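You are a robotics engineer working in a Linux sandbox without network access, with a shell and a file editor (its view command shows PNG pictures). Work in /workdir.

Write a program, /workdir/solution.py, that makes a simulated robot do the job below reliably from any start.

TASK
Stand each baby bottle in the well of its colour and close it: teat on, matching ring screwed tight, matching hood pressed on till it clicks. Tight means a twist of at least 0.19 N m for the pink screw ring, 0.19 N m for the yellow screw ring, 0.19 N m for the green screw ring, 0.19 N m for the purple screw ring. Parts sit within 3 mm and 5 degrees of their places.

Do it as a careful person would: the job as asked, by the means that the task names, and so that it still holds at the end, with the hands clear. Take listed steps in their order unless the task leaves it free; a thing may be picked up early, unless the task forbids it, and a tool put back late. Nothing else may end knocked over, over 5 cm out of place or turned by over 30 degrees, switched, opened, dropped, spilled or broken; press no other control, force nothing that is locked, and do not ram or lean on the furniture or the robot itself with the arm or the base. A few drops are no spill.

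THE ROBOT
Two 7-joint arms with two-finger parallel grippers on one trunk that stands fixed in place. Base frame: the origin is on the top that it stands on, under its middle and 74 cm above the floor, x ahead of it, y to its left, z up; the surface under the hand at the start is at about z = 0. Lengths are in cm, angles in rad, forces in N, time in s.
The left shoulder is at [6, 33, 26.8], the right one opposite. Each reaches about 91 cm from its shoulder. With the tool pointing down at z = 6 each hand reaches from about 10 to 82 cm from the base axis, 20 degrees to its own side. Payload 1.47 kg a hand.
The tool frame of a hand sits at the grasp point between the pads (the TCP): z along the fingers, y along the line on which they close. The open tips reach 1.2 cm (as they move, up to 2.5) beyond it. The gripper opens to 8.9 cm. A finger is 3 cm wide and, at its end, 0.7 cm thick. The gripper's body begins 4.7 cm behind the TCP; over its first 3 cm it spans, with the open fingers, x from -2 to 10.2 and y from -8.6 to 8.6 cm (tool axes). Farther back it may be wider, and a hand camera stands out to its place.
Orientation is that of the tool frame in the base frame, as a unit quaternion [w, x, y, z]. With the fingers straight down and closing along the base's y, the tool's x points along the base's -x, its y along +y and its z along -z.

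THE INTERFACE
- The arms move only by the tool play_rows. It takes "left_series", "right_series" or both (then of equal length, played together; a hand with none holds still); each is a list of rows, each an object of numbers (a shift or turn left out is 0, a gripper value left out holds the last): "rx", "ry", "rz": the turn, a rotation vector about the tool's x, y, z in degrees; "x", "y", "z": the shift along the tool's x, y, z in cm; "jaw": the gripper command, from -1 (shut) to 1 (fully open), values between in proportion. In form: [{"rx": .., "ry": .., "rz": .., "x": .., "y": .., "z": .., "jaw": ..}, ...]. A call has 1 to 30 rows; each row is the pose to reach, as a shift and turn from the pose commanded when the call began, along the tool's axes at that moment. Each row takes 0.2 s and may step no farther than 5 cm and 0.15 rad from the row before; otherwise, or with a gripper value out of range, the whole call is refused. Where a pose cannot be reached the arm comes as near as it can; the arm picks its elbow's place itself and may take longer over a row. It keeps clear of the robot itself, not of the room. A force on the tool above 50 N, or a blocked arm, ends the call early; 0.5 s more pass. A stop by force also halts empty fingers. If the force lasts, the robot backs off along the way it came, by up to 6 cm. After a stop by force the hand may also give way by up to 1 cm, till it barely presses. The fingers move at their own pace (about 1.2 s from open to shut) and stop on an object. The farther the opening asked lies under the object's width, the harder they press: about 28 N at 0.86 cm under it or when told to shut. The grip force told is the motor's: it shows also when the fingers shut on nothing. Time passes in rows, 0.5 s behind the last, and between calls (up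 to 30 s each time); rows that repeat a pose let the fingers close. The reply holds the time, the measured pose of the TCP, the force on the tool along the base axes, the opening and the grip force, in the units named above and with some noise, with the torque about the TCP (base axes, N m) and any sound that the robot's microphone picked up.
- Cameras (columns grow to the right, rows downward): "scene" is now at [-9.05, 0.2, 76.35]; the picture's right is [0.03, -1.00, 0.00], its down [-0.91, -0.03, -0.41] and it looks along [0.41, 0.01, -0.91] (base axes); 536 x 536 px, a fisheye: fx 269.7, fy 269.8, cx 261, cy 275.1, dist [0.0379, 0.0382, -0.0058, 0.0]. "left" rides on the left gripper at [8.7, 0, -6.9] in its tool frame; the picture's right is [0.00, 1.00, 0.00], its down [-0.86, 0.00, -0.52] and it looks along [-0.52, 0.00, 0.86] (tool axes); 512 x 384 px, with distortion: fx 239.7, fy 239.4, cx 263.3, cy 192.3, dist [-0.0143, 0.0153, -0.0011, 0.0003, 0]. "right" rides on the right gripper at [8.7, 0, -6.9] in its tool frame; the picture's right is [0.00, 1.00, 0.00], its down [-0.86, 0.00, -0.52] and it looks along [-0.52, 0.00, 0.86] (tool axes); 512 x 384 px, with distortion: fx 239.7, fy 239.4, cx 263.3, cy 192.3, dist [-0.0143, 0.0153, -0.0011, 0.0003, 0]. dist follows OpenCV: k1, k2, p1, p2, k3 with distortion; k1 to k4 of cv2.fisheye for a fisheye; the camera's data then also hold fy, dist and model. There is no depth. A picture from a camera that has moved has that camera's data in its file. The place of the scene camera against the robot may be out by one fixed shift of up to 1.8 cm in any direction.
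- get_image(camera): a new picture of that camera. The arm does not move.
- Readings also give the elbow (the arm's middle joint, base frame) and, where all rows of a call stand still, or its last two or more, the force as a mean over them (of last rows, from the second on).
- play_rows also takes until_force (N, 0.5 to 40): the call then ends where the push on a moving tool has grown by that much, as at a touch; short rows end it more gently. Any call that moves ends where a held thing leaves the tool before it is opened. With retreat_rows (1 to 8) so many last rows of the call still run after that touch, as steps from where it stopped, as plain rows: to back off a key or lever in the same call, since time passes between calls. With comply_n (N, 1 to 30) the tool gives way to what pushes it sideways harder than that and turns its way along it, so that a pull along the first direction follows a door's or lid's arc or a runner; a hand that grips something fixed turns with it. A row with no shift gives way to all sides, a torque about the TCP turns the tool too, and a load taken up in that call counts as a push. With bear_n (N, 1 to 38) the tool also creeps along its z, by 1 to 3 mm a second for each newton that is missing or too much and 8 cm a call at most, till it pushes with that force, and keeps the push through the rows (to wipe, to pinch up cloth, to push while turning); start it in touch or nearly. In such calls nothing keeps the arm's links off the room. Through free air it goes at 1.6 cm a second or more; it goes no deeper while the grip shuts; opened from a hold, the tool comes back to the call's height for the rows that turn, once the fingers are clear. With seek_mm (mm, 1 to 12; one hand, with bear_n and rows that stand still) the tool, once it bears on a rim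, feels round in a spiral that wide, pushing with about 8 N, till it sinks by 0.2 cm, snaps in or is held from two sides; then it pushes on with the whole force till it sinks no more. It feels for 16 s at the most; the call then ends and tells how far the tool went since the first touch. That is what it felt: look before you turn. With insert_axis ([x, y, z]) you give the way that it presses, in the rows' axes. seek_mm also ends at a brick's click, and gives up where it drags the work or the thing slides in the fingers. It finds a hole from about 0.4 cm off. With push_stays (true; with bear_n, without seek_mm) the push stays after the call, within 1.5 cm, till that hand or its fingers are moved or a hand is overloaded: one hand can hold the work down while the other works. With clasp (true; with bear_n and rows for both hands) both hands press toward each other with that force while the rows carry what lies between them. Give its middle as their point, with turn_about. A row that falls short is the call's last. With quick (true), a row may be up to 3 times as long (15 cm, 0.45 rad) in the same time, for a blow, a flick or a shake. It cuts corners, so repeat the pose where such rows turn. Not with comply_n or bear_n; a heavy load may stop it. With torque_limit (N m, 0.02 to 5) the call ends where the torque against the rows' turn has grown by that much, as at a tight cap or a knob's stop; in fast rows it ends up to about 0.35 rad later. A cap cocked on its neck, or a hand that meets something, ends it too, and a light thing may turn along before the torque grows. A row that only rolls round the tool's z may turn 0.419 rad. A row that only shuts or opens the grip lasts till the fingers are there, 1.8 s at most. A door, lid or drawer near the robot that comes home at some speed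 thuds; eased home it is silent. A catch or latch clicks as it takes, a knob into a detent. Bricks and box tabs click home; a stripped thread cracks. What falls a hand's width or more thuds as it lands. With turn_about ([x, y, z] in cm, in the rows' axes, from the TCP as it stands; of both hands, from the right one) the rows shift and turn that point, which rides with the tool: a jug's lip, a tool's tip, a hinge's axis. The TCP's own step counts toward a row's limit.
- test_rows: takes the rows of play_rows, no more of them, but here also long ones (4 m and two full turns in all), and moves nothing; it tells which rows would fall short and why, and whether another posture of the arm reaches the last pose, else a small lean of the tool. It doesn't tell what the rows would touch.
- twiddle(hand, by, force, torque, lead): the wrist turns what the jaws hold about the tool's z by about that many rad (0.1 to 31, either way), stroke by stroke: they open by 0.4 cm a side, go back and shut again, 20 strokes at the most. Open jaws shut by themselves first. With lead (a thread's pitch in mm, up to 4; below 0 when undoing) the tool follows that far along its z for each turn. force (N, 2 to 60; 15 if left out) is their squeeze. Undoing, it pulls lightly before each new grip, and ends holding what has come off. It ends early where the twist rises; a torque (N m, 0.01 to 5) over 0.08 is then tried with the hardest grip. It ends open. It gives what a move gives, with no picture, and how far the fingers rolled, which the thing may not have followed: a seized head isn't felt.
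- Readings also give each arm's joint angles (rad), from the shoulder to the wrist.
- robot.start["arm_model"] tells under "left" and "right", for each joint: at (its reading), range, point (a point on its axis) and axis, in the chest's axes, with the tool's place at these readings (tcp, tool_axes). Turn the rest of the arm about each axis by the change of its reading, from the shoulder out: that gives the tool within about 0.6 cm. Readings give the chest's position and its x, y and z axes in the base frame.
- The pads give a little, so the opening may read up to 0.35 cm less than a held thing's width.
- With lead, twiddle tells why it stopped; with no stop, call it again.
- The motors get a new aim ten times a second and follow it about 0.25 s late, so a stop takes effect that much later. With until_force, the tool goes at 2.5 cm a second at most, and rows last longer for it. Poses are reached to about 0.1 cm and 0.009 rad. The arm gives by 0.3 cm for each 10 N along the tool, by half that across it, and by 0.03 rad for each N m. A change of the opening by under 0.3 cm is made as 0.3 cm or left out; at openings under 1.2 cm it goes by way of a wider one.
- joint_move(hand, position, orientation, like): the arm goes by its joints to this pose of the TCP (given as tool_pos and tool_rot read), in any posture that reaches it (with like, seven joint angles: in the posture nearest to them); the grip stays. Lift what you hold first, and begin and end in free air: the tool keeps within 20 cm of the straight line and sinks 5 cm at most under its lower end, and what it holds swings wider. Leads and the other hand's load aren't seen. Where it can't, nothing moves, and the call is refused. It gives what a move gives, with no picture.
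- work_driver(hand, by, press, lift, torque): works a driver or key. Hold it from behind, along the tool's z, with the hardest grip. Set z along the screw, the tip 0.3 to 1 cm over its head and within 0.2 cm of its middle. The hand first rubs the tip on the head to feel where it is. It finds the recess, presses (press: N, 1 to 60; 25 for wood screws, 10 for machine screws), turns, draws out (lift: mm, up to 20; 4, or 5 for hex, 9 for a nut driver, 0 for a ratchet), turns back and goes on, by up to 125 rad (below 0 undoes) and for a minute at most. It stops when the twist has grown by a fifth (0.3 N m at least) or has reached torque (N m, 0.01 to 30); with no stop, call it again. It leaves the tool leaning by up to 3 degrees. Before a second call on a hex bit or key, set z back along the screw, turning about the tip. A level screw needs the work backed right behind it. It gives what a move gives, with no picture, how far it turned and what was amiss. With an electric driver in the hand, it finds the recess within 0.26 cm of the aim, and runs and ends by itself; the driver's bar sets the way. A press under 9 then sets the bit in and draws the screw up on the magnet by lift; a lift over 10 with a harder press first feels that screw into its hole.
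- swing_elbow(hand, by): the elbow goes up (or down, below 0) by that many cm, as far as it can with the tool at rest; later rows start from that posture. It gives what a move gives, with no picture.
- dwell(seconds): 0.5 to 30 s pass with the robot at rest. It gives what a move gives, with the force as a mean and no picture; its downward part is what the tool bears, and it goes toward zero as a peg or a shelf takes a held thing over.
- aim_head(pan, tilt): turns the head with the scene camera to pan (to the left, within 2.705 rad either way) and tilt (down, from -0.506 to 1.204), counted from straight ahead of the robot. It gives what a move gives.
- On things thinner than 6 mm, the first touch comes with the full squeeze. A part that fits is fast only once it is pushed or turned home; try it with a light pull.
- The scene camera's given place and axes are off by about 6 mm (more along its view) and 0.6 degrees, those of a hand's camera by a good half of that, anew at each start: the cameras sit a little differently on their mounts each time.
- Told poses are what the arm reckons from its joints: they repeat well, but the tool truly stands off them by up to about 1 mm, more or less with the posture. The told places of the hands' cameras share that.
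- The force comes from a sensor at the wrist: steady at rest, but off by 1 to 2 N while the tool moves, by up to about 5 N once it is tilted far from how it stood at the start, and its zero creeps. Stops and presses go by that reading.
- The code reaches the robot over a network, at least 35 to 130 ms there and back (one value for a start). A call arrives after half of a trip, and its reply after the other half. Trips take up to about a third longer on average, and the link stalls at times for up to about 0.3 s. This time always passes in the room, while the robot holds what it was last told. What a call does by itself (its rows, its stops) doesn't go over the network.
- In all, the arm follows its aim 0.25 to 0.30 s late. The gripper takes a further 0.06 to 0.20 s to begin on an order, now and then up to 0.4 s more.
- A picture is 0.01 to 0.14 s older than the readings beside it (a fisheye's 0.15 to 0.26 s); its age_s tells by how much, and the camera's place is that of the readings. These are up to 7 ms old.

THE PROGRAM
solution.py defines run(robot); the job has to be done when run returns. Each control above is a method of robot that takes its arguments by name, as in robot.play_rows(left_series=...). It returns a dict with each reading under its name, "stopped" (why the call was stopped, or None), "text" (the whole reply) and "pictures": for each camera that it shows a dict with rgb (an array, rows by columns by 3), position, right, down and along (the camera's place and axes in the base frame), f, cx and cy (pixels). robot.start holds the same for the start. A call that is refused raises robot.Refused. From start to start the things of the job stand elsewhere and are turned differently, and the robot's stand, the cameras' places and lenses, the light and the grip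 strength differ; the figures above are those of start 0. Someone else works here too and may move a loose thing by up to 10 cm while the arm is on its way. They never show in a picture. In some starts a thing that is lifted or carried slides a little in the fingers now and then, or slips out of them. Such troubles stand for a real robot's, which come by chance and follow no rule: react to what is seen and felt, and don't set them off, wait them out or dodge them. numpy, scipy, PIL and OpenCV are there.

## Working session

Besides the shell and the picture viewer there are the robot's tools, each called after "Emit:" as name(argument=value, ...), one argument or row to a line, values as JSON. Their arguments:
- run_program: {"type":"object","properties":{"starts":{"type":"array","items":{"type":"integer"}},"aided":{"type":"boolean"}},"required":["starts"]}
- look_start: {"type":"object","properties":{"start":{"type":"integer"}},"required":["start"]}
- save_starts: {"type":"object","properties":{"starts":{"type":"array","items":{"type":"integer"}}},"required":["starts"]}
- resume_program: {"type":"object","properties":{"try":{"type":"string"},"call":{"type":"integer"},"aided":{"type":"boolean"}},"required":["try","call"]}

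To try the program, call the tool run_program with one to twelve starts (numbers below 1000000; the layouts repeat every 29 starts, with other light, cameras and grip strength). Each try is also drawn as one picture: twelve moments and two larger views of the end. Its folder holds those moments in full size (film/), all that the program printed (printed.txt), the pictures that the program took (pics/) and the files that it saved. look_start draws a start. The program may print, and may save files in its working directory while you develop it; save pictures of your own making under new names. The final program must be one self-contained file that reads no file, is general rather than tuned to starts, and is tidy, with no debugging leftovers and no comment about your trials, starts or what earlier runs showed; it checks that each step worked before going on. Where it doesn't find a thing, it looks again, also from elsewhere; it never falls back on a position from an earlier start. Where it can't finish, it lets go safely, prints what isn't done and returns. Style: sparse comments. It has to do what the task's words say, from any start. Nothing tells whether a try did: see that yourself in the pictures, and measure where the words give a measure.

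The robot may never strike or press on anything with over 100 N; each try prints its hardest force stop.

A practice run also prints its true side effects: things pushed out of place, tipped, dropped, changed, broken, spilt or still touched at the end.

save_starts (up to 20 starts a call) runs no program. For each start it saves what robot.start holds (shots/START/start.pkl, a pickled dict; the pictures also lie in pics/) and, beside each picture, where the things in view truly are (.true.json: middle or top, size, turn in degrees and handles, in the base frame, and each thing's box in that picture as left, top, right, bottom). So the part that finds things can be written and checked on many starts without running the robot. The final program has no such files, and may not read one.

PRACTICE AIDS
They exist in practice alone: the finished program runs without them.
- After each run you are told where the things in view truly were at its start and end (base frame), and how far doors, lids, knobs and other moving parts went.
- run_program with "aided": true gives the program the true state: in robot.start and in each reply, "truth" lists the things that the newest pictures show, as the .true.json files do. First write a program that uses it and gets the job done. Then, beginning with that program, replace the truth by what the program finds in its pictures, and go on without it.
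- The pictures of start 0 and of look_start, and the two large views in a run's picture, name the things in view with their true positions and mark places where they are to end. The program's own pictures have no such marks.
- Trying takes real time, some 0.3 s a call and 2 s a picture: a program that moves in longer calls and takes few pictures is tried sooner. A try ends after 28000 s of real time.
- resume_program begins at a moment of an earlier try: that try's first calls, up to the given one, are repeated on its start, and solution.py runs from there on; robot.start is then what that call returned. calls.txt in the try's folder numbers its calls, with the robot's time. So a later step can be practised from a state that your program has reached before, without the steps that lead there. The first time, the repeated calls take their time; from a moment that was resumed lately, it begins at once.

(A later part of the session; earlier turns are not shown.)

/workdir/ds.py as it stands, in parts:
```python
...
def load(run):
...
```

Emit:
run_program(
  starts=[58,60,61,63,64,66,67,68,69,73,74,75],
)

```text
start 58: the program ran to its end; ended at 899 s after 513 calls; force stops 0; side effects: none; picture: runs/042_start58/film.png
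truly, at the start (base frame, cm): pink baby bottle middle [52.7, -27.6, 5.8], turned 43.0 degrees; bottle teat middle [21.4, 38.7, 2.2], turned -135.0 degrees; yellow baby bottle middle [32.6, 26.2, 5.8], turned -28.0 degrees; bottle teat middle [18.7, -21.4, 2.2], turned -134.0 degrees; green baby bottle middle [9.5, -11.4, 5.8], turned 1.0 degrees; bottle teat middle [33.0, -10.7, 2.2], turned -52.0 degrees; purple baby bottle middle [41.8, 19.4, 5.8], turned 0.0 degrees; bottle teat middle [8.3, 18.9, 2.2], turned 135.0 degrees; pink screw ring middle [35.6, -20.5, 0.9], turned 109.0 degrees; pink bottle hood middle [32.7, 14.9, 2.3], turned -77.0 degrees; yellow screw ring middle [30.2, -42.7, 0.9], turned 113.0 degrees; yellow bottle hood middle [42.4, 6.7, 2.3], turned -77.0 degrees; green screw ring middle [34.3, 2.3, 0.9], turned -90.0 degrees; green bottle hood middle [42.3, -48.3, 2.3], turned 76.0 degrees; purple screw ring middle [17.9, 28.8, 0.9], turned 16.0 degrees; purple bottle hood middle [43.0, -3.4, 2.3], turned -75.0 degrees
truly, at the end (base frame, cm): pink baby bottle middle [25.0, 13.1, 6.6], turned -18.0 degrees; yellow baby bottle middle [25.1, 4.5, 6.6], turned -163.0 degrees; bottle teat middle [25.1, -13.2, 14.1], turned 104.0 degrees; green baby bottle middle [25.1, -4.3, 6.6], turned -166.0 degrees; bottle teat middle [25.2, -4.3, 14.1], turned 149.0 degrees; purple baby bottle middle [25.1, -13.2, 6.6], turned 179.0 degrees; pink screw ring middle [25.0, 13.1, 12.1], turned -172.0 degrees; pink bottle hood middle [25.0, 13.1, 14.8], turned -96.0 degrees; yellow screw ring middle [25.1, 4.5, 12.2], turned -113.0 degrees; yellow bottle hood middle [25.1, 4.5, 14.8], turned -66.0 degrees; green screw ring middle [25.1, -4.3, 12.1],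 turned -49.0 degrees; green bottle hood middle [25.1, -4.3, 14.8], turned 155.0 degrees; purple screw ring middle [25.1, -13.2, 12.1], turned 8.0 degrees; purple bottle hood middle [25.1, -13.2, 14.8], turned -65.0 degrees
pink: done
yellow: done
green: done
purple: done

start 60: the program ran to its end; ended at 1036 s after 557 calls; force stops 0; side effects: none; picture: runs/042_start60/film.png
truly, at the start (base frame, cm): pink baby bottle middle [36.4, -1.8, 5.8], turned 78.0 degrees; bottle teat middle [40.4, 33.5, 2.2], turned 78.0 degrees; yellow baby bottle middle [50.0, 41.3, 5.8], turned -80.0 degrees; bottle teat middle [47.2, -31.1, 2.2], turned 9.0 degrees; green baby bottle middle [41.6, -18.7, 5.8], turned -105.0 degrees; bottle teat middle [17.7, -0.2, 2.2], turned -152.0 degrees; purple baby bottle middle [38.8, 7.3, 5.8], turned -126.0 degrees; bottle teat middle [39.9, 16.8, 2.2], turned 14.0 degrees; pink screw ring middle [38.4, -51.5, 0.9], turned 161.0 degrees; pink bottle hood middle [17.9, 8.5, 2.3], turned 41.0 degrees; yellow screw ring middle [16.0, -23.4, 0.9], turned 48.0 degrees; yellow bottle hood middle [32.3, 38.7, 2.3], turned -65.0 degrees; green screw ring middle [4.5, 20.2, 0.9], turned 120.0 degrees; green bottle hood middle [20.3, -45.1, 2.3], turned 161.0 degrees; purple screw ring middle [18.2, 28.8, 0.9], turned -62.0 degrees; purple bottle hood middle [40.5, -10.7, 2.3], turned -93.0 degrees
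truly, at the end (base frame, cm): pink baby bottle middle [25.0, 13.3, 6.6], turned -46.0 degrees; yellow baby bottle middle [25.1, 4.5, 6.6], turned 74.0 degrees; bottle teat middle [25.1, -13.2, 14.1], turned -82.0 degrees; green baby bottle middle [25.1, -4.5, 6.6], turned 135.0 degrees; bottle teat middle [25.2, -4.6, 14.1], turned 106.0 degrees; purple baby bottle middle [25.1, -13.3, 6.6], turned 93.0 degrees; pink screw ring middle [25.0, 13.3, 12.1], turned -59.0 degrees; pink bottle hood middle [25.0, 13.3, 14.8], turned 74.0 degrees; yellow screw ring middle [25.1, 4.5, 12.1], turned 73.0 degrees; yellow bottle hood middle [25.1, 4.5, 14.8], turned -134.0 degrees; green screw ring middle [25.1, -4.5, 12.2], turned -160.0 degrees; green bottle hood middle [25.1, -4.5, 14.8], turned -103.0 degrees; purple screw ring middle [25.1, -13.3, 12.1], turned -63.0 degrees; purple bottle hood middle [25.1, -13.3, 14.8], turned -93.0 degrees
pink: done
yellow: done
green: done
purple: done

start 61: the program ran to its end; ended at 908 s after 521 calls; force stops 0; side effects: none; picture: runs/042_start61/film.png
truly, at the start (base frame, cm): pink baby bottle middle [33.8, -26.0, 5.8], turned -39.0 degrees; bottle teat middle [29.8, 28.8, 2.2], turned -146.0 degrees; yellow baby bottle middle [32.2, 16.5, 5.8], turned -81.0 degrees; bottle teat middle [8.5, -22.8, 2.2], turned 177.0 degrees; green baby bottle middle [35.9, -48.3, 5.8], turned -153.0 degrees; bottle teat middle [36.4, -36.8, 2.2], turned -138.0 degrees; purple baby bottle middle [45.9, -5.4, 5.8], turned -97.0 degrees; bottle teat middle [37.0, 8.1, 2.2], turned 4.0 degrees; pink screw ring middle [54.8, -27.5, 0.9], turned 114.0 degrees; pink bottle hood middle [6.9, 20.5, 2.3], turned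 26.0 degrees; yellow screw ring middle [10.2, -14.5, 0.9], turned -32.0 degrees; yellow bottle hood middle [45.6, 31.9, 2.3], turned 34.0 degrees; green screw ring middle [37.5, 0.4, 0.9], turned -25.0 degrees; green bottle hood middle [27.7, -36.2, 2.3], turned 24.0 degrees; purple screw ring middle [22.1, 32.2, 0.9], turned -81.0 degrees; purple bottle hood middle [39.0, -14.0, 2.3], turned -72.0 degrees
truly, at the end (base frame, cm): pink baby bottle middle [24.9, 13.2, 6.6], turned -118.0 degrees; yellow baby bottle middle [25.1, 4.3, 6.6], turned 128.0 degrees; bottle teat middle [25.1, -4.2, 14.1], turned 36.0 degrees; green baby bottle middle [25.1, -4.3, 6.6], turned 154.0 degrees; purple baby bottle middle [25.0, -13.2, 6.6], turned 135.0 degrees; pink screw ring middle [24.9, 13.2, 12.2], turned -129.0 degrees; pink bottle hood middle [24.9, 13.2, 14.8], turned 65.0 degrees; yellow screw ring middle [25.1, 4.3, 12.1], turned 19.0 degrees; yellow bottle hood middle [25.1, 4.3, 14.8], turned -15.0 degrees; green screw ring middle [25.1, -4.3, 12.1], turned 22.0 degrees; green bottle hood middle [25.1, -4.3, 14.8], turned 95.0 degrees; purple screw ring middle [25.0, -13.2, 12.1], turned -68.0 degrees; purple bottle hood middle [25.0, -13.2, 14.8], turned -34.0 degrees
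pink: done
yellow: done
green: done
purple: done

start 63: the program ran to its end; ended at 897 s after 526 calls; force stops 0; side effects: none; picture: runs/042_start63/film.png
truly, at the start (base frame, cm): pink baby bottle middle [42.5, -11.0, 5.8], turned 154.0 degrees; bottle teat middle [35.5, 0.7, 2.2], turned -25.0 degrees; yellow baby bottle middle [16.0, 26.0, 5.8], turned 92.0 degrees; bottle teat middle [24.9, -21.9, 2.2], turned 179.0 degrees; green baby bottle middle [55.6, -28.6, 5.8], turned 91.0 degrees; bottle teat middle [28.7, -47.2, 2.2], turned 21.0 degrees; purple baby bottle middle [40.1, 24.1, 5.8], turned 11.0 degrees; bottle teat middle [32.0, 20.1, 2.2], turned 169.0 degrees; pink screw ring middle [42.3, -33.4, 0.9], turned 126.0 degrees; pink bottle hood middle [43.8, 4.6, 2.3], turned 90.0 degrees; yellow screw ring middle [19.4, -34.7, 0.9], turned 8.0 degrees; yellow bottle hood middle [34.6, 36.5, 2.3], turned 13.0 degrees; green screw ring middle [8.7, -13.1, 0.9], turned 127.0 degrees; green bottle hood middle [30.0, -35.6, 2.3], turned -104.0 degrees; purple screw ring middle [17.9, 36.0, 0.9], turned -112.0 degrees; purple bottle hood middle [33.9, -20.3, 2.3], turned -159.0 degrees
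truly, at the end (base frame, cm): pink baby bottle middle [24.9, 13.3, 6.6], turned 29.0 degrees; yellow baby bottle middle [25.1, 4.5, 6.6], turned -58.0 degrees; bottle teat middle [25.2, -4.3, 14.1], turned 57.0 degrees; green baby bottle middle [25.1, -4.3, 6.6], turned -19.0 degrees; purple baby bottle middle [25.1, -13.3, 6.6], turned -168.0 degrees; pink screw ring middle [24.9, 13.3, 12.1], turned -119.0 degrees; pink bottle hood middle [24.9, 13.3, 14.8], turned 78.0 degrees; yellow screw ring middle [25.1, 4.5, 12.1], turned 158.0 degrees; yellow bottle hood middle [25.1, 4.5, 14.8], turned -45.0 degrees; green screw ring middle [25.1, -4.3, 12.1], turned 158.0 degrees; green bottle hood middle [25.1, -4.3, 14.8], turned -45.0 degrees; purple screw ring middle [25.1, -13.3, 12.1], turned -149.0 degrees; purple bottle hood middle [25.1, -13.3, 14.8], turned -140.0 degrees
pink: done
yellow: done
green: done
purple: done

start 64: the program ran to its end; ended at 938 s after 542 calls; force stops 0; side effects: none; picture: runs/042_start64/film.png
truly, at the start (base frame, cm): pink baby bottle middle [39.3, -26.0, 5.8], turned 8.0 degrees; bottle teat middle [8.4, 22.3, 2.2], turned 48.0 degrees; yellow baby bottle middle [42.4, 48.4, 5.8], turned -27.0 degrees; bottle teat middle [19.9, -15.7, 2.2], turned -174.0 degrees; green baby bottle middle [31.3, -9.6, 5.8], turned 178.0 degrees; bottle teat middle [10.5, 0.6, 2.2], turned 49.0 degrees; purple baby bottle middle [42.4, -3.8, 5.8], turned 63.0 degrees; bottle teat middle [40.4, 14.9, 2.2], turned 59.0 degrees; pink screw ring middle [27.6, -29.3, 0.9], turned 112.0 degrees; pink bottle hood middle [43.2, 32.4, 2.3], turned 177.0 degrees; yellow screw ring middle [44.1, -39.8, 0.9], turned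 -65.0 degrees; yellow bottle hood middle [28.9, 51.6, 2.3], turned 22.0 degrees; green screw ring middle [34.6, 24.4, 0.9], turned 135.0 degrees; green bottle hood middle [12.1, -10.5, 2.3], turned 70.0 degrees; purple screw ring middle [25.8, 37.3, 0.9], turned 64.0 degrees; purple bottle hood middle [32.7, -2.2, 2.3], turned -176.0 degrees
truly, at the end (base frame, cm): pink baby bottle middle [25.1, 23.3, 6.6], turned -77.0 degrees; yellow baby bottle middle [25.1, 14.3, 6.6], turned 130.0 degrees; green baby bottle middle [25.1, 5.5, 6.6], turned 50.0 degrees; purple baby bottle middle [25.1, -3.2, 6.6], turned -88.0 degrees; pink screw ring middle [25.1, 23.3, 12.1], turned 159.0 degrees; pink bottle hood middle [25.1, 23.3, 14.8], turned 146.0 degrees; yellow screw ring middle [25.1, 14.3, 12.1], turned 62.0 degrees; yellow bottle hood middle [25.1, 14.3, 14.8], turned -64.0 degrees; green screw ring middle [25.1, 5.5, 12.1], turned 136.0 degrees; green bottle hood middle [25.1, 5.5, 14.8], turned 79.0 degrees; purple screw ring middle [25.1, -3.2, 12.1], turned 32.0 degrees; purple bottle hood middle [25.1, -3.2, 14.8], turned 176.0 degrees
Setback: the teat is not where it was
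pink: done
yellow: done
green: done
purple: done

start 66: the program ran to its end; ended at 915 s after 514 calls; force stops 0; side effects: none; picture: runs/042_start66/film.png
truly, at the start (base frame, cm): pink baby bottle middle [30.7, -45.5, 5.8], turned -94.0 degrees; bottle teat middle [32.0, 19.4, 2.2], turned -81.0 degrees; yellow baby bottle middle [29.5, 11.1, 5.8], turned 115.0 degrees; bottle teat middle [33.4, -6.8, 2.2], turned 59.0 degrees; green baby bottle middle [31.8, -30.9, 5.8], turned 53.0 degrees; bottle teat middle [22.1, -41.2, 2.2], turned -103.0 degrees; purple baby bottle middle [40.1, 13.5, 5.8], turned -90.0 degrees; bottle teat middle [38.3, 6.0, 2.2], turned -17.0 degrees; pink screw ring middle [40.0, -44.0, 0.9], turned -170.0 degrees; pink bottle hood middle [42.4, -12.4, 2.3], turned 179.0 degrees; yellow screw ring middle [49.3, -54.1, 0.9], turned 25.0 degrees; yellow bottle hood middle [35.7, 28.7, 2.3], turned -44.0 degrees; green screw ring middle [9.8, 8.1, 0.9], turned -16.0 degrees; green bottle hood middle [49.0, -35.6, 2.3], turned -133.0 degrees; purple screw ring middle [14.2, 25.2, 0.9], turned -176.0 degrees; purple bottle hood middle [42.6, -2.7, 2.3], turned -42.0 degrees
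truly, at the end (base frame, cm): pink baby bottle middle [25.0, 3.2, 6.6], turned -131.0 degrees; yellow baby bottle middle [25.0, -5.5, 6.6], turned -12.0 degrees; bottle teat middle [25.1, -14.5, 14.1], turned -57.0 degrees; green baby bottle middle [25.1, -14.3, 6.6], turned -27.0 degrees; purple baby bottle middle [25.1, -23.1, 6.6], turned 105.0 degrees; pink screw ring middle [25.0, 3.2, 12.1], turned -45.0 degrees; pink bottle hood middle [25.0, 3.2, 14.8], turned -146.0 degrees; yellow screw ring middle [25.0, -5.5, 12.1], turned 158.0 degrees; yellow bottle hood middle [25.0, -5.5, 14.8], turned -105.0 degrees; green screw ring middle [25.1, -14.3, 12.1], turned 4.0 degrees; green bottle hood middle [25.1, -14.3, 14.8], turned -79.0 degrees; purple screw ring middle [25.1, -23.1, 12.1], turned -100.0 degrees; purple bottle hood middle [25.1, -23.1, 14.8], turned -46.0 degrees; leaflet middle [59.9, -7.9, 13.3], turned -93.0 degrees
pink: done
yellow: done
green: done
purple: done

start 67: the program ran to its end; ended at 862 s after 514 calls; force stops 0; side effects: none; picture: runs/042_start67/film.png
truly, at the start (base frame, cm): pink baby bottle middle [43.2, -28.0, 5.8], turned -18.0 degrees; bottle teat middle [35.1, -0.4, 2.2], turned -101.0 degrees; yellow baby bottle middle [8.3, 7.9, 5.8], turned 47.0 degrees; bottle teat middle [43.1, -19.9, 2.2], turned -140.0 degrees; green baby bottle middle [29.1, -37.2, 5.8], turned -107.0 degrees; bottle teat middle [34.3, -54.1, 2.2], turned 126.0 degrees; purple baby bottle middle [45.3, -5.6, 5.8], turned -92.0 degrees; bottle teat middle [16.2, -4.2, 2.2], turned 14.0 degrees; pink bottle hood middle [37.4, 15.8, 2.3], turned 149.0 degrees; yellow bottle hood middle [41.5, 29.2, 2.3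], turned -111.0 degrees; green screw ring middle [33.0, -10.4, 0.9], turned 84.0 degrees; green bottle hood middle [6.2, -20.7, 2.3], turned -112.0 degrees; purple screw ring middle [28.7, 31.3, 0.9], turned 80.0 degrees; purple bottle hood middle [41.9, -43.7, 2.3], turned 44.0 degrees; leaflet middle [60.5, -3.7, 13.3], turned -92.0 degrees
truly, at the end (base frame, cm): pink baby bottle middle [25.0, 3.3, 6.6], turned -106.0 degrees; yellow baby bottle middle [25.1, -5.5, 6.6], turned -157.0 degrees; bottle teat middle [24.8, -14.3, 14.1], turned 105.0 degrees; green baby bottle middle [24.8, -14.3, 6.6], turned 168.0 degrees; purple baby bottle middle [25.0, -23.2, 6.6], turned 131.0 degrees; pink screw ring middle [25.0, 3.3, 12.1], turned -51.0 degrees; pink bottle hood middle [25.0, 3.3, 14.8], turned 149.0 degrees; yellow screw ring middle [25.1, -5.5, 12.1], turned -82.0 degrees; yellow bottle hood middle [25.1, -5.5, 14.8], turned -167.0 degrees; green screw ring middle [24.8, -14.3, 12.1], turned 111.0 degrees; green bottle hood middle [24.8, -14.3, 14.8], turned -151.0 degrees; purple screw ring middle [25.0, -23.2, 12.1], turned 93.0 degrees; purple bottle hood middle [25.0, -23.2, 14.8], turned 85.0 degrees; leaflet middle [60.5, -3.7, 13.3], turned -92.0 degrees
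pink: done
yellow: done
green: done
purple: done

start 68: the program ran to its end; ended at 931 s after 525 calls; force stops 0; side effects: none; picture: runs/042_start68/film.png
truly, at the start (base frame, cm): pink baby bottle middle [37.2, -16.8, 5.8], turned 65.0 degrees; bottle teat middle [18.9, 23.4, 2.2], turned -68.0 degrees; yellow baby bottle middle [43.6, 17.3, 5.8], turned 71.0 degrees; bottle teat middle [34.5, 3.2, 2.2], turned -17.0 degrees; green baby bottle middle [17.5, -33.8, 5.8], turned 92.0 degrees; bottle teat middle [28.3, -24.3, 2.2], turned 103.0 degrees; purple baby bottle middle [42.1, -7.9, 5.8], turned -166.0 degrees; bottle teat middle [46.1, -16.8, 2.2], turned -25.0 degrees; pink screw ring middle [49.1, -31.8, 0.9], turned 91.0 degrees; pink bottle hood middle [14.9, 7.0, 2.3], turned -152.0 degrees; yellow screw ring middle [39.7, -26.6, 0.9], turned 168.0 degrees; yellow bottle hood middle [44.8, 26.8, 2.3], turned 157.0 degrees; green screw ring middle [43.1, 8.3, 0.9], turned -10.0 degrees; green bottle hood middle [11.4, -16.3, 2.3], turned -102.0 degrees; purple screw ring middle [23.6, 31.0, 0.9], turned 4.0 degrees; leaflet middle [60.6, -4.8, 13.3], turned -89.0 degrees
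truly, at the end (base frame, cm): pink baby bottle middle [25.0, 13.2, 6.6], turned -57.0 degrees; yellow baby bottle middle [25.1, 4.4, 6.6], turned -72.0 degrees; green baby bottle middle [25.1, -4.3, 6.6], turned -73.0 degrees; purple baby bottle middle [25.1, -13.3, 6.6], turned 72.0 degrees; bottle teat middle [25.0, -4.3, 14.1], turned -158.0 degrees; pink screw ring middle [25.0, 13.2, 12.1], turned -141.0 degrees; pink bottle hood middle [25.0, 13.2, 14.8], turned -123.0 degrees; yellow screw ring middle [25.1, 4.4, 12.2], turned -89.0 degrees; yellow bottle hood middle [25.1, 4.4, 14.8], turned 111.0 degrees; green screw ring middle [25.1, -4.3, 12.1], turned 45.0 degrees; green bottle hood middle [25.1, -4.3, 14.8], turned -108.0 degrees; purple screw ring middle [25.1, -13.3, 12.1], turned 3.0 degrees; purple bottle hood middle [25.1, -13.3, 14.8], turned 26.0 degrees; leaflet middle [60.6, -4.8, 13.3], turned -89.0 degrees
pink: done
yellow: done
green: done
purple: done

start 69: the program ran to its end; ended at 916 s after 519 calls; force stops 0; side effects: none; picture: runs/042_start69/film.png
truly, at the start (base frame, cm): pink baby bottle middle [12.9, 7.4, 5.8], turned -119.0 degrees; bottle teat middle [29.0, 70.4, 2.2], turned 155.0 degrees; yellow baby bottle middle [8.8, 66.1, 5.8], turned 55.0 degrees; bottle teat middle [33.5, 43.6, 2.2], turned 157.0 degrees; green baby bottle middle [37.3, -2.1, 5.8], turned -81.0 degrees; bottle teat middle [43.7, 15.8, 2.2], turned 90.0 degrees; purple baby bottle middle [37.9, 51.4, 5.8], turned -179.0 degrees; bottle teat middle [34.5, 28.0, 2.2], turned -27.0 degrees; pink screw ring middle [39.9, -10.6, 0.9], turned -103.0 degrees; pink bottle hood middle [42.8, 35.2, 2.3], turned -25.0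 degrees; yellow screw ring middle [25.2, -15.4, 0.9], turned 36.0 degrees; yellow bottle hood middle [5.7, 49.5, 2.3], turned -55.0 degrees; green screw ring middle [48.1, 62.8, 0.9], turned -40.0 degrees; green bottle hood middle [24.1, 0.9, 2.3], turned -91.0 degrees; purple screw ring middle [28.3, 57.8, 0.9], turned -39.0 degrees; purple bottle hood middle [46.7, 9.2, 2.3], turned -92.0 degrees
truly, at the end (base frame, cm): pink baby bottle middle [24.9, 43.2, 6.6], turned -140.0 degrees; yellow baby bottle middle [25.1, 34.5, 6.6], turned -171.0 degrees; green baby bottle middle [25.1, 25.6, 6.6], turned -115.0 degrees; purple baby bottle middle [25.1, 16.7, 6.6], turned -20.0 degrees; pink screw ring middle [24.9, 43.2, 12.2], turned 38.0 degrees; pink bottle hood middle [24.9, 43.2, 14.8], turned -35.0 degrees; yellow screw ring middle [25.1, 34.5, 12.1], turned 170.0 degrees; yellow bottle hood middle [25.1, 34.5, 14.8], turned -142.0 degrees; green screw ring middle [25.1, 25.6, 12.2], turned -19.0 degrees; green bottle hood middle [25.1, 25.6, 14.8], turned -52.0 degrees; purple screw ring middle [25.1, 16.7, 12.1], turned -81.0 degrees; purple bottle hood middle [25.1, 16.7, 14.8], turned -103.0 degrees
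pink: done
yellow: done
green: done
purple: done

start 73: the program ran to its end; ended at 1075 s after 582 calls; force stops 0; side effects: none; picture: runs/042_start73/film.png
truly, at the start (base frame, cm): pink baby bottle middle [28.9, -9.5, 5.8], turned -149.0 degrees; bottle teat middle [43.5, 52.8, 2.2], turned 63.0 degrees; bottle teat middle [15.6, 28.7, 2.2], turned -33.0 degrees; green baby bottle middle [10.4, 11.4, 5.8], turned 146.0 degrees; bottle teat middle [43.9, -10.2, 2.2], turned 123.0 degrees; purple baby bottle middle [29.4, 56.8, 5.8], turned -107.0 degrees; bottle teat middle [43.5, 36.0, 2.2], turned -2.0 degrees; pink screw ring middle [38.7, 27.8, 0.9], turned 124.0 degrees; yellow screw ring middle [17.3, 0.1, 0.9], turned -60.0 degrees; yellow bottle hood middle [46.2, 71.1, 2.3], turned -46.0 degrees; green screw ring middle [16.2, 20.3, 0.9], turned -85.0 degrees; green bottle hood middle [36.5, 17.5, 2.3], turned 42.0 degrees; purple screw ring middle [35.5, 46.2, 0.9], turned -20.0 degrees; purple bottle hood middle [42.0, 5.7, 2.3], turned 178.0 degrees; leaflet middle [61.8, 39.7, 13.3], turned -96.0 degrees
truly, at the end (base frame, cm): pink baby bottle middle [25.1, 43.3, 6.6], turned 165.0 degrees; yellow baby bottle middle [25.1, 34.5, 6.6], turned -141.0 degrees; green baby bottle middle [25.1, 25.6, 6.6], turned 58.0 degrees; purple baby bottle middle [25.1, 16.8, 6.6], turned 35.0 degrees; pink screw ring middle [25.1, 43.3, 12.1], turned -161.0 degrees; pink bottle hood middle [25.1, 43.3, 14.8], turned 105.0 degrees; yellow screw ring middle [25.1, 34.5, 12.2], turned 69.0 degrees; yellow bottle hood middle [25.1, 34.5, 14.8], turned -85.0 degrees; green screw ring middle [25.1, 25.6, 12.2], turned -8.0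 degrees; green bottle hood middle [25.1, 25.6, 14.8], turned 85.0 degrees; purple screw ring middle [25.1, 16.8, 12.2], turned -31.0 degrees; purple bottle hood middle [25.1, 16.8, 14.8], turned 179.0 degrees
pink: done
yellow: done
green: done
purple: done

start 74: the program ran to its end; ended at 981 s after 550 calls; force stops 0; side effects: none; picture: runs/042_start74/film.png
truly, at the start (base frame, cm): pink baby bottle middle [18.0, 10.5, 5.8], turned -10.0 degrees; bottle teat middle [43.6, 35.3, 2.2], turned 134.0 degrees; yellow baby bottle middle [16.3, 25.0, 5.8], turned 14.0 degrees; bottle teat middle [46.3, -6.5, 2.2], turned 4.0 degrees; green baby bottle middle [42.1, 5.8, 5.8], turned -79.0 degrees; bottle teat middle [26.1, -13.4, 2.2], turned -85.0 degrees; purple baby bottle middle [40.8, 54.8, 5.8], turned 67.0 degrees; bottle teat middle [42.3, 17.1, 2.2], turned 149.0 degrees; pink screw ring middle [36.5, -8.7, 0.9], turned -140.0 degrees; pink bottle hood middle [34.8, 25.2, 2.3], turned -177.0 degrees; yellow screw ring middle [37.9, -20.3, 0.9], turned 173.0 degrees; green screw ring middle [34.6, 45.7, 0.9], turned 45.0 degrees; green bottle hood middle [26.3, -30.5, 2.3], turned -135.0 degrees; purple bottle hood middle [12.4, -10.1, 2.3], turned -27.0 degrees; leaflet middle [60.5, 24.1, 13.3], turned -84.0 degrees
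truly, at the end (base frame, cm): pink baby bottle middle [25.2, 33.3, 6.6], turned -79.0 degrees; yellow baby bottle middle [25.1, 24.4, 6.6], turned -111.0 degrees; green baby bottle middle [25.1, 15.5, 6.6], turned 156.0 degrees; purple baby bottle middle [25.1, 6.8, 6.6], turned -157.0 degrees; pink bottle hood middle [25.2, 33.3, 14.8], turned -172.0 degrees; yellow screw ring middle [25.1, 24.4, 12.2], turned -100.0 degrees; yellow bottle hood middle [25.1, 24.4, 14.8], turned -138.0 degrees; green screw ring middle [25.1, 15.5, 12.1], turned 32.0 degrees; green bottle hood middle [25.1, 15.5, 14.8], turned -103.0 degrees; purple screw ring middle [25.1, 6.8, 12.1], turned 148.0 degrees; purple bottle hood middle [25.1, 6.8, 14.8], turned 4.0 degrees
pink: done
yellow: done
green: done
purple: done

start 75: the program ran to its end; ended at 923 s after 525 calls; force stops 1, the hardest at 50 N; side effects: none; picture: runs/042_start75/film.png
truly, at the start (base frame, cm): pink baby bottle middle [39.7, -60.7, 5.8], turned -7.0 degrees; bottle teat middle [29.1, 20.5, 2.2], turned 169.0 degrees; yellow baby bottle middle [44.7, 18.3, 5.8], turned -148.0 degrees; bottle teat middle [39.4, -12.7, 2.2], turned -127.0 degrees; green baby bottle middle [24.1, -51.4, 5.8], turned -139.0 degrees; bottle teat middle [27.4, -34.0, 2.2], turned 42.0 degrees; purple baby bottle middle [17.9, -14.5, 5.8], turned 98.0 degrees; bottle teat middle [10.4, -9.3, 2.2], turned -61.0 degrees; pink screw ring middle [40.4, -35.9, 0.9], turned -92.0 degrees; pink bottle hood middle [36.8, 5.0, 2.3], turned 85.0 degrees; yellow screw ring middle [38.8, -50.4, 0.9], turned 7.0 degrees; yellow bottle hood middle [42.2, 32.7, 2.3], turned 11.0 degrees; green screw ring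 middle [11.9, 3.0, 0.9], turned 38.0 degrees; green bottle hood middle [20.0, -37.9, 2.3], turned 86.0 degrees; purple screw ring middle [18.2, 19.4, 0.9], turned 66.0 degrees; purple bottle hood middle [38.7, -23.9, 2.3], turned -59.0 degrees
truly, at the end (base frame, cm): pink baby bottle middle [25.0, 3.2, 6.6], turned -29.0 degrees; yellow baby bottle middle [25.1, -5.5, 6.6], turned 41.0 degrees; bottle teat middle [25.2, -14.3, 14.1], turned 96.0 degrees; green baby bottle middle [25.1, -14.3, 6.6], turned 164.0 degrees; purple baby bottle middle [25.1, -23.1, 6.6], turned -84.0 degrees; pink screw ring middle [25.0, 3.2, 12.2], turned 42.0 degrees; pink bottle hood middle [25.0, 3.2, 14.8], turned 93.0 degrees; yellow screw ring middle [25.1, -5.5, 12.2], turned 134.0 degrees; yellow bottle hood middle [25.1, -5.5, 14.8], turned -47.0 degrees; green screw ring middle [25.1, -14.3, 12.1], turned 35.0 degrees; green bottle hood middle [25.1, -14.3, 14.8], turned 145.0 degrees; purple screw ring middle [25.1, -23.1, 12.1], turned 65.0 degrees; purple bottle hood middle [25.1, -23.1, 14.8], turned -48.0 degrees; leaflet middle [59.2, -10.0, 13.3], turned -92.0 degrees
pink: done
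yellow: done
green: done
purple: done
```

```bash
cd /workdir; ls runs/042_start75 runs/042_start75/film; head -3 runs/042_start75/calls.txt | cut -c1-300; grep -n -i -E "force|stop" runs/042_start75/calls.txt | head; cat runs/042_start75/printed.txt; wc -l runs/042_start75/calls.txt
```

```text
runs/042_start75:
calls.txt
film
film.png
pics
printed.txt
solution.py

runs/042_start75/film:
00_0s.png
01_26s.png
02_84s.png
03_108s.png
04_155s.png
05_195s.png
06_272s.png
07_343s.png
08_514s.png
09_647s.png
10_850s.png
11_923s.png
1 1.7 s play_rows
2 2.5 s play_rows
3 6.0 s joint_move
pink: done
yellow: done
green: done
purple: done
525 runs/042_start75/calls.txt
```

View /workdir/runs/042_start75/film.png

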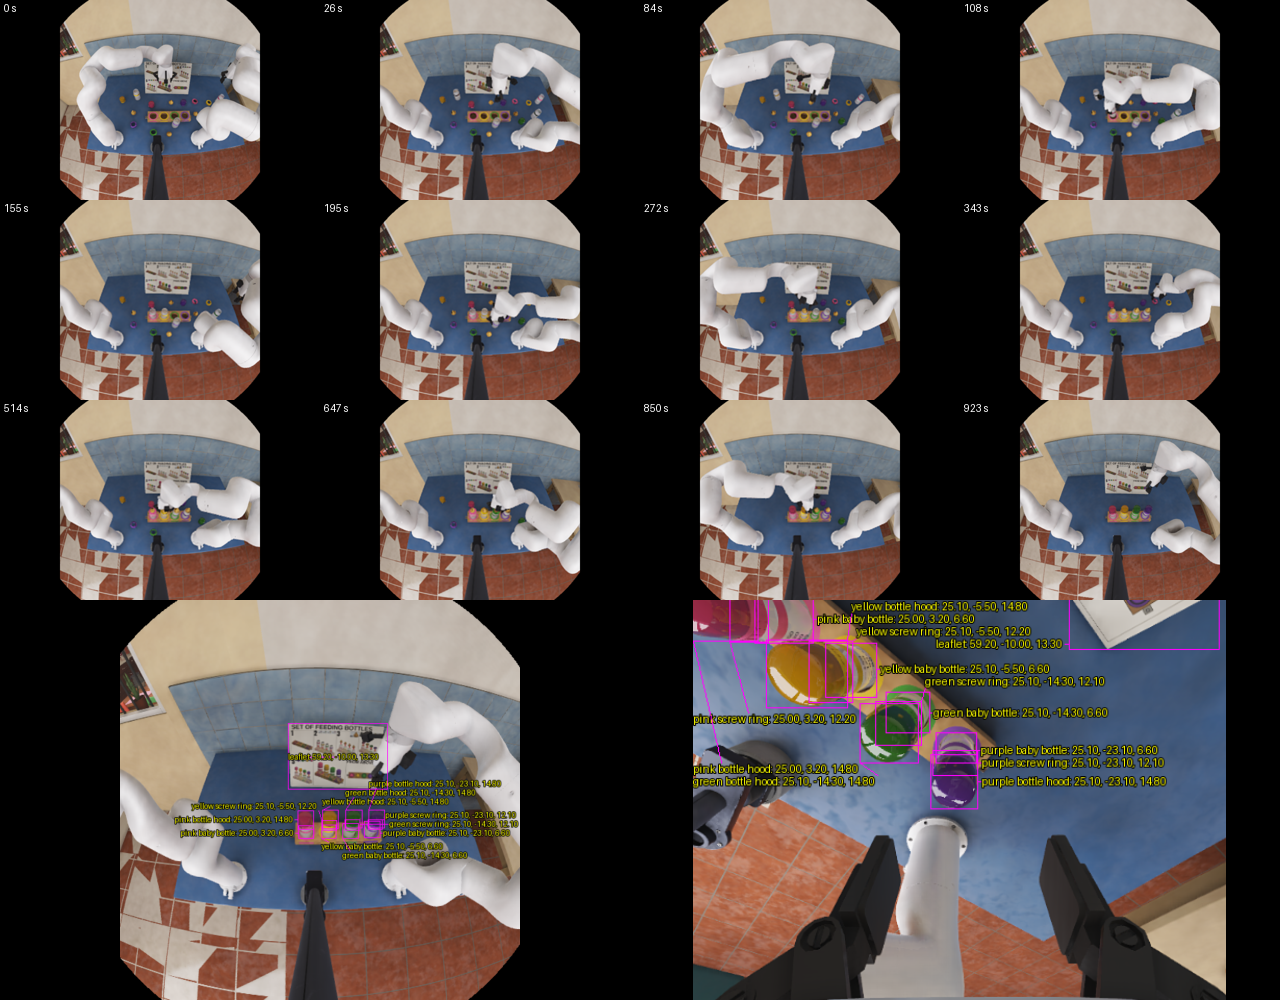

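```bash
cd /workdir && cat src/dev.py; grep -h -E "turned|pressed" runs/040_start1/notes.txt | head -24 | cut -c1-200; awk '{d=$2-p; p=$2; if($1>270 && $1<420) printf "%s:%s%.1f ", $1, substr($4,1,1), d}' runs/042_start75/calls.txt
```

```text
# ---- development harness
import pickle as _pickle, traceback as _tb, time as _time
_T=[_time.time(), _time.process_time()]
_LOG = []
_NOTES = []
np.set_printoptions(precision=2, suppress=True, linewidth=220)
def _fmt(x):
    if isinstance(x, (float, np.floating)): return f"{x:.2f}"
    if isinstance(x, (tuple, list)): return "(" + ", ".join(map(_fmt, x)) + ")"
    return str(x)
def debug(*a):
    _NOTES.append(f"[{len(_LOG)}] " + " ".join(map(_fmt, a)))
    open("live.txt", "a").write(_NOTES[-1] + "\n")
class _Spy:
    def __init__(s, robot):
        s._r = robot; s.Refused = robot.Refused; s.start = {k: v for k, v in robot.start.items() if k != "truth"}
        s._log("start", {}, robot.start); _LOG.clear(); s.first = {k: v for k, v in robot.start.items()}
    def _log(s, name, args, r):
        e = {k: v for k, v in r.items() if k not in ("pictures", "arm_model")}
        e["pictures"] = {c: {k: v for k, v in p.items() if k != "rgb"} for c, p in (r.get("pictures") or {}).items()}
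        e['wall'] = (_T[2] - _T[0], _time.time() - _T[2], _T[3] - _T[1]) if len(_T) > 2 else (0, 0, 0)
        _T[:] = [_time.time(), _time.process_time()]
        _LOG.append((name, args, e))
    def __getattr__(s, name):
        def f(**k):
            _T[2:] = [_time.time(), _time.process_time()]
            try: r = getattr(s._r, name)(**k)
            except s.Refused as e:
                _LOG.append((name, k, {"refused": str(e)})); raise
            s._log(name, k, r)
            return {a: b for a, b in r.items() if a != "truth"}
        return f
_run = run
def run(robot):
    spy = _Spy(robot)
    try: _run(spy)
    except Exception:
        _NOTES.append(_tb.format_exc()); print(_tb.format_exc()[-400:])
    finally:
        _pickle.dump((spy.first, _LOG), open("log.pkl", "wb")); open("notes.txt", "w").write("\n".join(_NOTES) + "\n")
[499]   turned 3.76 False [ 0.17 -0.07 13.98] [ 0.  -0.4 10.1] [0.01 0.09 0.04] 5.55
[504]   turned 3.77 False [ 0.22 -0.12 13.71] [-1.7 -1.5 11.3] [0.01 0.09 0.03] 5.49
[509]   turned 3.77 False [ 0.18 -0.13 13.76] [-0.8 -0.8 11.7] [-0.02  0.17  0.05] 5.39
[514]   pressed 4.77 [ 0.47 -0.33 14.91] [-7.3  2.3 36.8] [-0.01  0.48  0.06]
[515]   turned 0.45 True [ 0.33 -0.37 14.87] [-1.5 -0.1  3. ] [0.09 0.13 0.03] 4.68
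[519]   pressed 4.71 [ 0.4  -0.29 14.89] [-8.8  2.3 36.6] [-0.01  0.57  0.15]
[520]   turned 0.04 True [ 0.36 -0.32 14.92] [-2.  -0.4  2.3] [0.07 0.18 0.04] 4.71
[552]   turned 3.76 False [ 0.19 -0.25 13.9 ] [-1.   1.3 10.2] [0.08 0.13 0.04] 5.52
[557]   turned 3.77 False [ 0.16 -0.2  13.73] [-1.  -2.5 11. ] [0.07 0.11 0.03] 5.55
[562]   turned 3.76 False [ 0.17 -0.16 13.68] [-1.3  1.3 12. ] [0.1  0.1  0.07] 5.52
[567]   pressed 4.71 [ 0.4  -0.43 14.91] [-7.   3.1 35.1] [0.14 0.36 0.07]
[568]   turned 0.46 True [ 0.31 -0.28 14.9 ] [-0.8  0.7  2.7] [ 0.09  0.14 -0.01] 4.71
[572]   pressed 4.77 [ 0.36 -0.41 14.9 ] [-7.6  6.9 40.1] [0.24 0.45 0.15]
[573]   turned 0.01 True [ 0.33 -0.34 14.94] [-1.1  1.   2.7] [0.11 0.14 0.  ] 4.77
[606]   turned 3.76 False [ 0.15 -0.23 14.02] [-0.8 -0.2 10.4] [0.14 0.08 0.03] 5.55
[611]   turned 3.77 False [ 0.1  -0.26 13.78] [-0.2 -0.7 10.1] [0.06 0.03 0.04] 5.49
[616]   turned 3.76 False [ 0.12 -0.21 13.77] [-1.3 -0.7 10.8] [0.01 0.12 0.05] 5.36
[621]   pressed 4.77 [ 0.32 -0.39 14.9 ] [-6.1  5.7 37.4] [ 0.21  0.5  -0.01]
[622]   turned 0.40 True [ 0.26 -0.46 14.88] [-1.   0.6  2.7] [0.18 0.15 0.01] 4.68
[626]   pressed 4.77 [ 0.33 -0.39 14.92] [-5.5  6.8 36.3] [0.21 0.53 0.03]
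[627]   turned 0.06 True [ 0.29 -0.38 14.96] [-1.1  0.7  2.8] [ 0.09  0.14 -0.03] 4.77
[661]   turned 3.77 False [-0.02 -0.32 13.92] [-0.9 -1.1 10.7] [0.09 0.12 0.03] 5.52
[666]   turned 3.77 False [ 0.04 -0.32 13.83] [-1.  -1.6 11.1] [0.22 0.21 0.04] 5.39
[671]   turned 3.76 False [ 0.11 -0.23 13.62] [-0.3 -1.4 11.3] [0.03 0.14 0.05] 5.36
271:p0.8 272:p6.6 273:p0.8 274:g0.1 275:p0.9 276:p1.9 277:p1.7 278:g0.0 279:t0.2 280:p5.0 281:g0.1 282:p0.8 283:p4.8 284:p17.3 285:p1.0 286:g0.1 287:p1.0 288:p5.4 289:p1.4 290:p1.2 291:g0.0 292:p1.3 293:j3.4 294:t0.1 295:p1.2 296:g0.1 297:p1.2 298:p2.1 299:p3.6 300:p1.8 301:p0.8 302:p0.8 303:p3.9 304:p3.6 305:p1.8 306:p0.8 307:p1.0 308:p3.8 309:p3.6 310:p1.8 311:p0.8 312:p0.8 313:p4.1 314:p1.8 315:p5.0 316:p1.6 317:p0.8 318:p2.4 319:p1.8 320:p1.5 321:p1.4 322:p0.8 323:p2.3 324:p1.8 325:p1.9 326:p1.6 327:p1.2 328:g0.1 329:p1.9 330:j1.4 331:j4.1 332:t0.1 333:p1.4 334:g0.0 335:p0.9 336:p0.8 337:p6.6 338:p0.8 339:g0.1 340:p2.0 341:p1.6 342:g0.1 343:t0.2 344:p3.4 345:g0.1 346:p0.8 347:p5.0 348:p17.2 349:p2.0 350:p1.2 351:g0.1 352:p1.3 353:j4.7 354:t0.1 355:p1.4 356:g0.1 357:p1.3 358:p2.0 359:p3.6 360:p1.9 361:p0.8 362:p0.8 363:p4.1 364:p3.6 365:p1.8 366:p0.8 367:p0.8 368:p4.2 369:p3.6 370:p1.8 371:p0.8 372:p0.8 373:p4.1 374:p1.8 375:p3.6 376:p1.4 377:p0.8 378:p2.5 379:p1.8 380:p1.4 381:p1.6 382:p1.1 383:g0.1 384:p2.0 385:j1.5 386:j5.1 387:t0.1 388:p1.4 389:g0.1 390:p0.8 391:p6.6 392:p0.8 393:g0.1 394:p0.9 395:p2.0 396:p1.5 397:g0.1 398:t0.2 399:p4.9 400:g0.1 401:p0.8 402:p5.1 403:p1.4 404:p1.2 405:g0.1 406:p1.3 407:j5.8 408:t0.1 409:p1.4 410:g0.1 411:p1.3 412:p2.0 413:p3.6 414:p1.8 415:p0.8 416:p0.8 417:p4.1 418:p3.6 419:p1.8 
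```

```bash
cd /workdir && awk '{d=$2-p; p=$2; if($1>205 && $1<272 || $1>=420) printf "%s:%s%.1f ", $1, substr($4,1,1), d}' runs/042_start75/calls.txt; echo; python3 - <<'E'
import pickle,glob,numpy as np
rows=[]
for f in sorted(glob.glob('runs/0[34]*_start*/log.pkl')):
    try: first,log=pickle.load(open(f,'rb'))
    except Exception: continue
    for i,(n,a,e) in enumerate(log):
        if n!='play_rows' or 'refused' in e: continue
        side='left' if 'left_series' in a else 'right'
        F=np.linalg.norm(e[side+'_ft_force']); st=e.get('stopped') or ''
        if F>43 or ('force' in st and 'until_force' not in a): rows.append((f[5:-8],i+1,round(F,1),{k:v for k,v in a.items() if 'series' not in k},st[:110]))
for r in rows[-25:]: print(r)
print(len(rows))
E
```

```text
206:g0.1 207:p0.9 208:p1.9 209:p1.6 210:p1.2 211:g0.1 212:p1.6 213:j1.4 214:t0.1 215:p1.4 216:g0.1 217:p0.8 218:p6.6 219:p0.8 220:g0.1 221:p0.8 222:p2.0 223:p1.6 224:g0.1 225:t0.2 226:p4.6 227:g0.0 228:p0.9 229:p4.9 230:p17.6 231:p1.8 232:p1.2 233:g0.1 234:p1.3 235:j3.6 236:t0.1 237:p1.4 238:g0.1 239:p1.2 240:p2.0 241:p3.6 242:p1.8 243:p0.8 244:p0.8 245:p4.1 246:p3.6 247:p1.8 248:p0.8 249:p0.8 250:p4.1 251:p4.8 252:p2.0 253:p0.8 254:p0.8 255:p4.3 256:p1.8 257:p1.7 258:p1.4 259:p0.8 260:p2.2 261:p1.8 262:p2.0 263:p1.4 264:p2.0 265:g0.0 266:p1.6 267:j3.3 268:t0.1 269:p2.1 270:g0.1 271:p0.8 420:p0.8 421:p0.8 422:p4.2 423:p3.6 424:p1.8 425:p0.8 426:p0.8 427:p4.1 428:p1.8 429:p3.0 430:p1.4 431:p0.8 432:p2.2 433:p1.8 434:p1.4 435:p1.4 436:p1.2 437:g0.1 438:p1.8 439:j4.6 440:t0.1 441:p1.6 442:g0.0 443:p0.9 444:p5.8 445:g0.1 446:p0.8 447:p2.4 448:p1.6 449:g0.1 450:t0.1 451:p2.6 452:g0.1 453:p1.0 454:p4.6 455:p4.4 456:p2.2 457:p1.2 458:g0.1 459:p1.8 460:j4.5 461:j4.0 462:t0.1 463:p1.4 464:g0.1 465:p0.8 466:p5.6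 467:g0.1 468:p0.8 469:p2.4 470:p1.6 471:g0.1 472:t0.2 473:p4.8 474:g0.1 475:p0.8 476:p4.4 477:p4.2 478:p1.4 479:p1.2 480:g0.1 481:p1.7 482:j3.3 483:j2.6 484:t0.1 485:p1.6 486:g0.1 487:p0.9 488:p5.6 489:g0.1 490:p2.2 491:p1.6 492:g0.1 493:t0.1 494:p3.8 495:g0.1 496:p0.8 497:p4.4 498:p3.4 499:p1.5 500:p1.1 501:g0.1 502:p1.8 503:j1.5 504:t0.1 505:p1.4 506:g0.1 507:p0.8 508:p0.8 509:p5.6 510:g0.1 511:p0.8 512:p2.4 513:p1.6 514:g0.1 515:t0.2 516:p3.0 517:g0.0 518:p0.9 519:p4.4 520:p4.4 521:p1.6 522:p1.2 523:g0.1 524:p1.0 525:p1.2 
('039_start1', 399, np.float64(0.3), {}, 'stopped in row 5 (left hand): the force on the tool passed its limit at 68 N (the readings are from after the ')
('039_start1', 405, np.float64(1.2), {}, 'stopped in row 5 (left hand): the force on the tool passed its limit at 55 N (the readings are from after the ')
('039_start1', 726, np.float64(1.8), {'bear_n': 37, 'torque_limit': 0.37}, 'stopped in row 8 (left hand): the force on the tool passed its limit at 50 N (the readings are from after the ')
3
```

```bash
cd /workdir && python3 - <<'E'
import pickle
first,log=pickle.load(open('runs/039_start1/log.pkl','rb'))
for i in (724,725,726): print(i+1,{k:v for k,v in log[i][1].items() if 'series' not in k},log[i][2].get('stopped'),'\n',log[i][2]['text'][:700],'\n')
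E
grep -n -E "^\[7[23][0-9]\]" runs/039_start1/notes.txt | cut -c1-170
cat > solution.py <<'E'
def run(robot):
    print(robot.start.get("stopped"))
    print(robot.start["text"][:500])
E
```

```text
725 {'bear_n': 37} None 
 time_s: 1436.6
left_tool_pos: [25.38, 22.98, 14.91]
left_tool_rot: [0.003, 0.423, 0.906, -0.005]
left_ft_force: [-8.4, 0.5, 36.8]
left_mean force: [-6.6, 0.41, 28.04]
left_torque: [-0.01, 0.58, -0.01]
left_grip_width: 4.77
left_grip_force: 25.2
left_joint angles: [0.098, -0.956, 0.387, 2.958, 0.363, 1.124, 2.436]
left_elbow: [-15.19, 33.1, 47.71]
right_tool_pos: [9.37, -80.87, 43.97]
right_tool_rot: [-0.001, 0.733, -0.68, -0.001]
right_ft_force: [-0.1, -0.6, 0.1]
right_mean force: [-0.12, -0.52, 0.15]
right_torque: [0.08, -0.01, -0.03]
right_grip_width: 7.01
right_grip_force: 0.0
right_joint angles: [-1.393, 0.091, -0.117, 1.318, 0.01, 1.735, -0.01]
right_elbow: [6.79, -40.79, 55.49]
left jo 

726 {'bear_n': 37, 'torque_limit': 0.37} stopped in row 8 (left hand): the force on the tool passed its limit at 50 N (the readings are from after the stop); the commanded pose is now the measured one 
 time_s: 1440.2
left_tool_pos: [25.32, 23.08, 14.87]
left_tool_rot: [-0.004, 0.602, 0.799, -0.004]
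left_ft_force: [-0.9, -0.9, 1.3]
left_torque: [0.13, 0.07, 0.01]
left_grip_width: 4.68
left_grip_force: 25.2
left_joint angles: [0.173, -0.918, 0.309, 2.953, 0.281, 1.11, 2.084]
left_elbow: [-14.21, 34.89, 48.59]
right_tool_pos: [9.39, -80.86, 43.99]
right_tool_rot: [-0.001, 0.733, -0.68, -0.001]
right_ft_force: [-0.2, -0.5, 0.1]
right_torque: [0.07, -0.02, -0.04]
right_grip_width: 7.01
right_grip_force: 0.0
right_joint angles: [-1.393, 0.091, -0.117, 1.319, 0.01, 1.733, -0.01]
right_elbow: [6.79, -40.79, 55.49]
left joints allow a turn about the tool's z of: [6.283, -1.571]
chest position: [-0. 

727 {} None 
 time_s: 1441.6
left_tool_pos: [25.36, 23.09, 14.77]
left_tool_rot: [-0.004, 0.602, 0.799, -0.004]
left_ft_force: [0.0, -1.2, -0.6]
left_mean force: [-0.18, -1.15, -0.05]
left_torque: [0.11, 0.0, 0.02]
left_grip_width: 7.01
left_grip_force: 0.1
left_joint angles: [0.173, -0.916, 0.311, 2.955, 0.281, 1.107, 2.084]
left_elbow: [-14.21, 34.89, 48.59]
right_tool_pos: [9.39, -80.86, 43.99]
right_tool_rot: [-0.001, 0.733, -0.68, -0.001]
right_ft_force: [0.0, -0.5, 0.1]
right_mean force: [-0.12, -0.56, 0.05]
right_torque: [0.08, 0.0, -0.03]
right_grip_width: 7.01
right_grip_force: 0.0
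right_joint angles: [-1.393, 0.091, -0.117, 1.319, 0.01, 1.735, -0.01]
right_elbow: [6.79, -40.79, 55.49]
left joint 

272:[720]   turned 3.77 False [ 0.13 -0.11 13.7 ] [-2.2 -0.8 12.7] [0.16 0.13 0.04] 5.36
273:[725]   pressed 4.77 [ 0.41 -0.34 14.91] [-8.4  0.5 36.8] [-0.01  0.58 -0.01]
274:[726]   turned 0.42 False [ 0.35 -0.24 14.87] [-0.9 -0.9  1.3] [0.13 0.07 0.01] 4.68
275:[730]   pressed 4.77 [ 0.44 -0.38 14.88] [-7.8  2.2 36.2] [0.1  0.48 0.07]
276:[731]   turned 0.08 True [ 0.36 -0.35 14.93] [-1.8 -0.6  1.9] [0.12 0.17 0.03] 4.77
277:[735]   pressed 4.68 [ 0.42 -0.3  14.91] [-9.7  1.2 37.2] [0.03 0.62 0.04]
278:[736]   turned 0.04 True [ 0.36 -0.26 14.93] [-2.  -0.6  2.3] [0.16 0.17 0.02] 4.68
279:[739] seat bottle pink quality 0.71 shift [ 0.2  -0.12  0.  ] [25.16 23.19  0.8 ]
280:[739] check ([25.15 23.18 11.3 ], [0.04 0.07 1.  ], 0.83)
281:[739] ===== yellow ring
```

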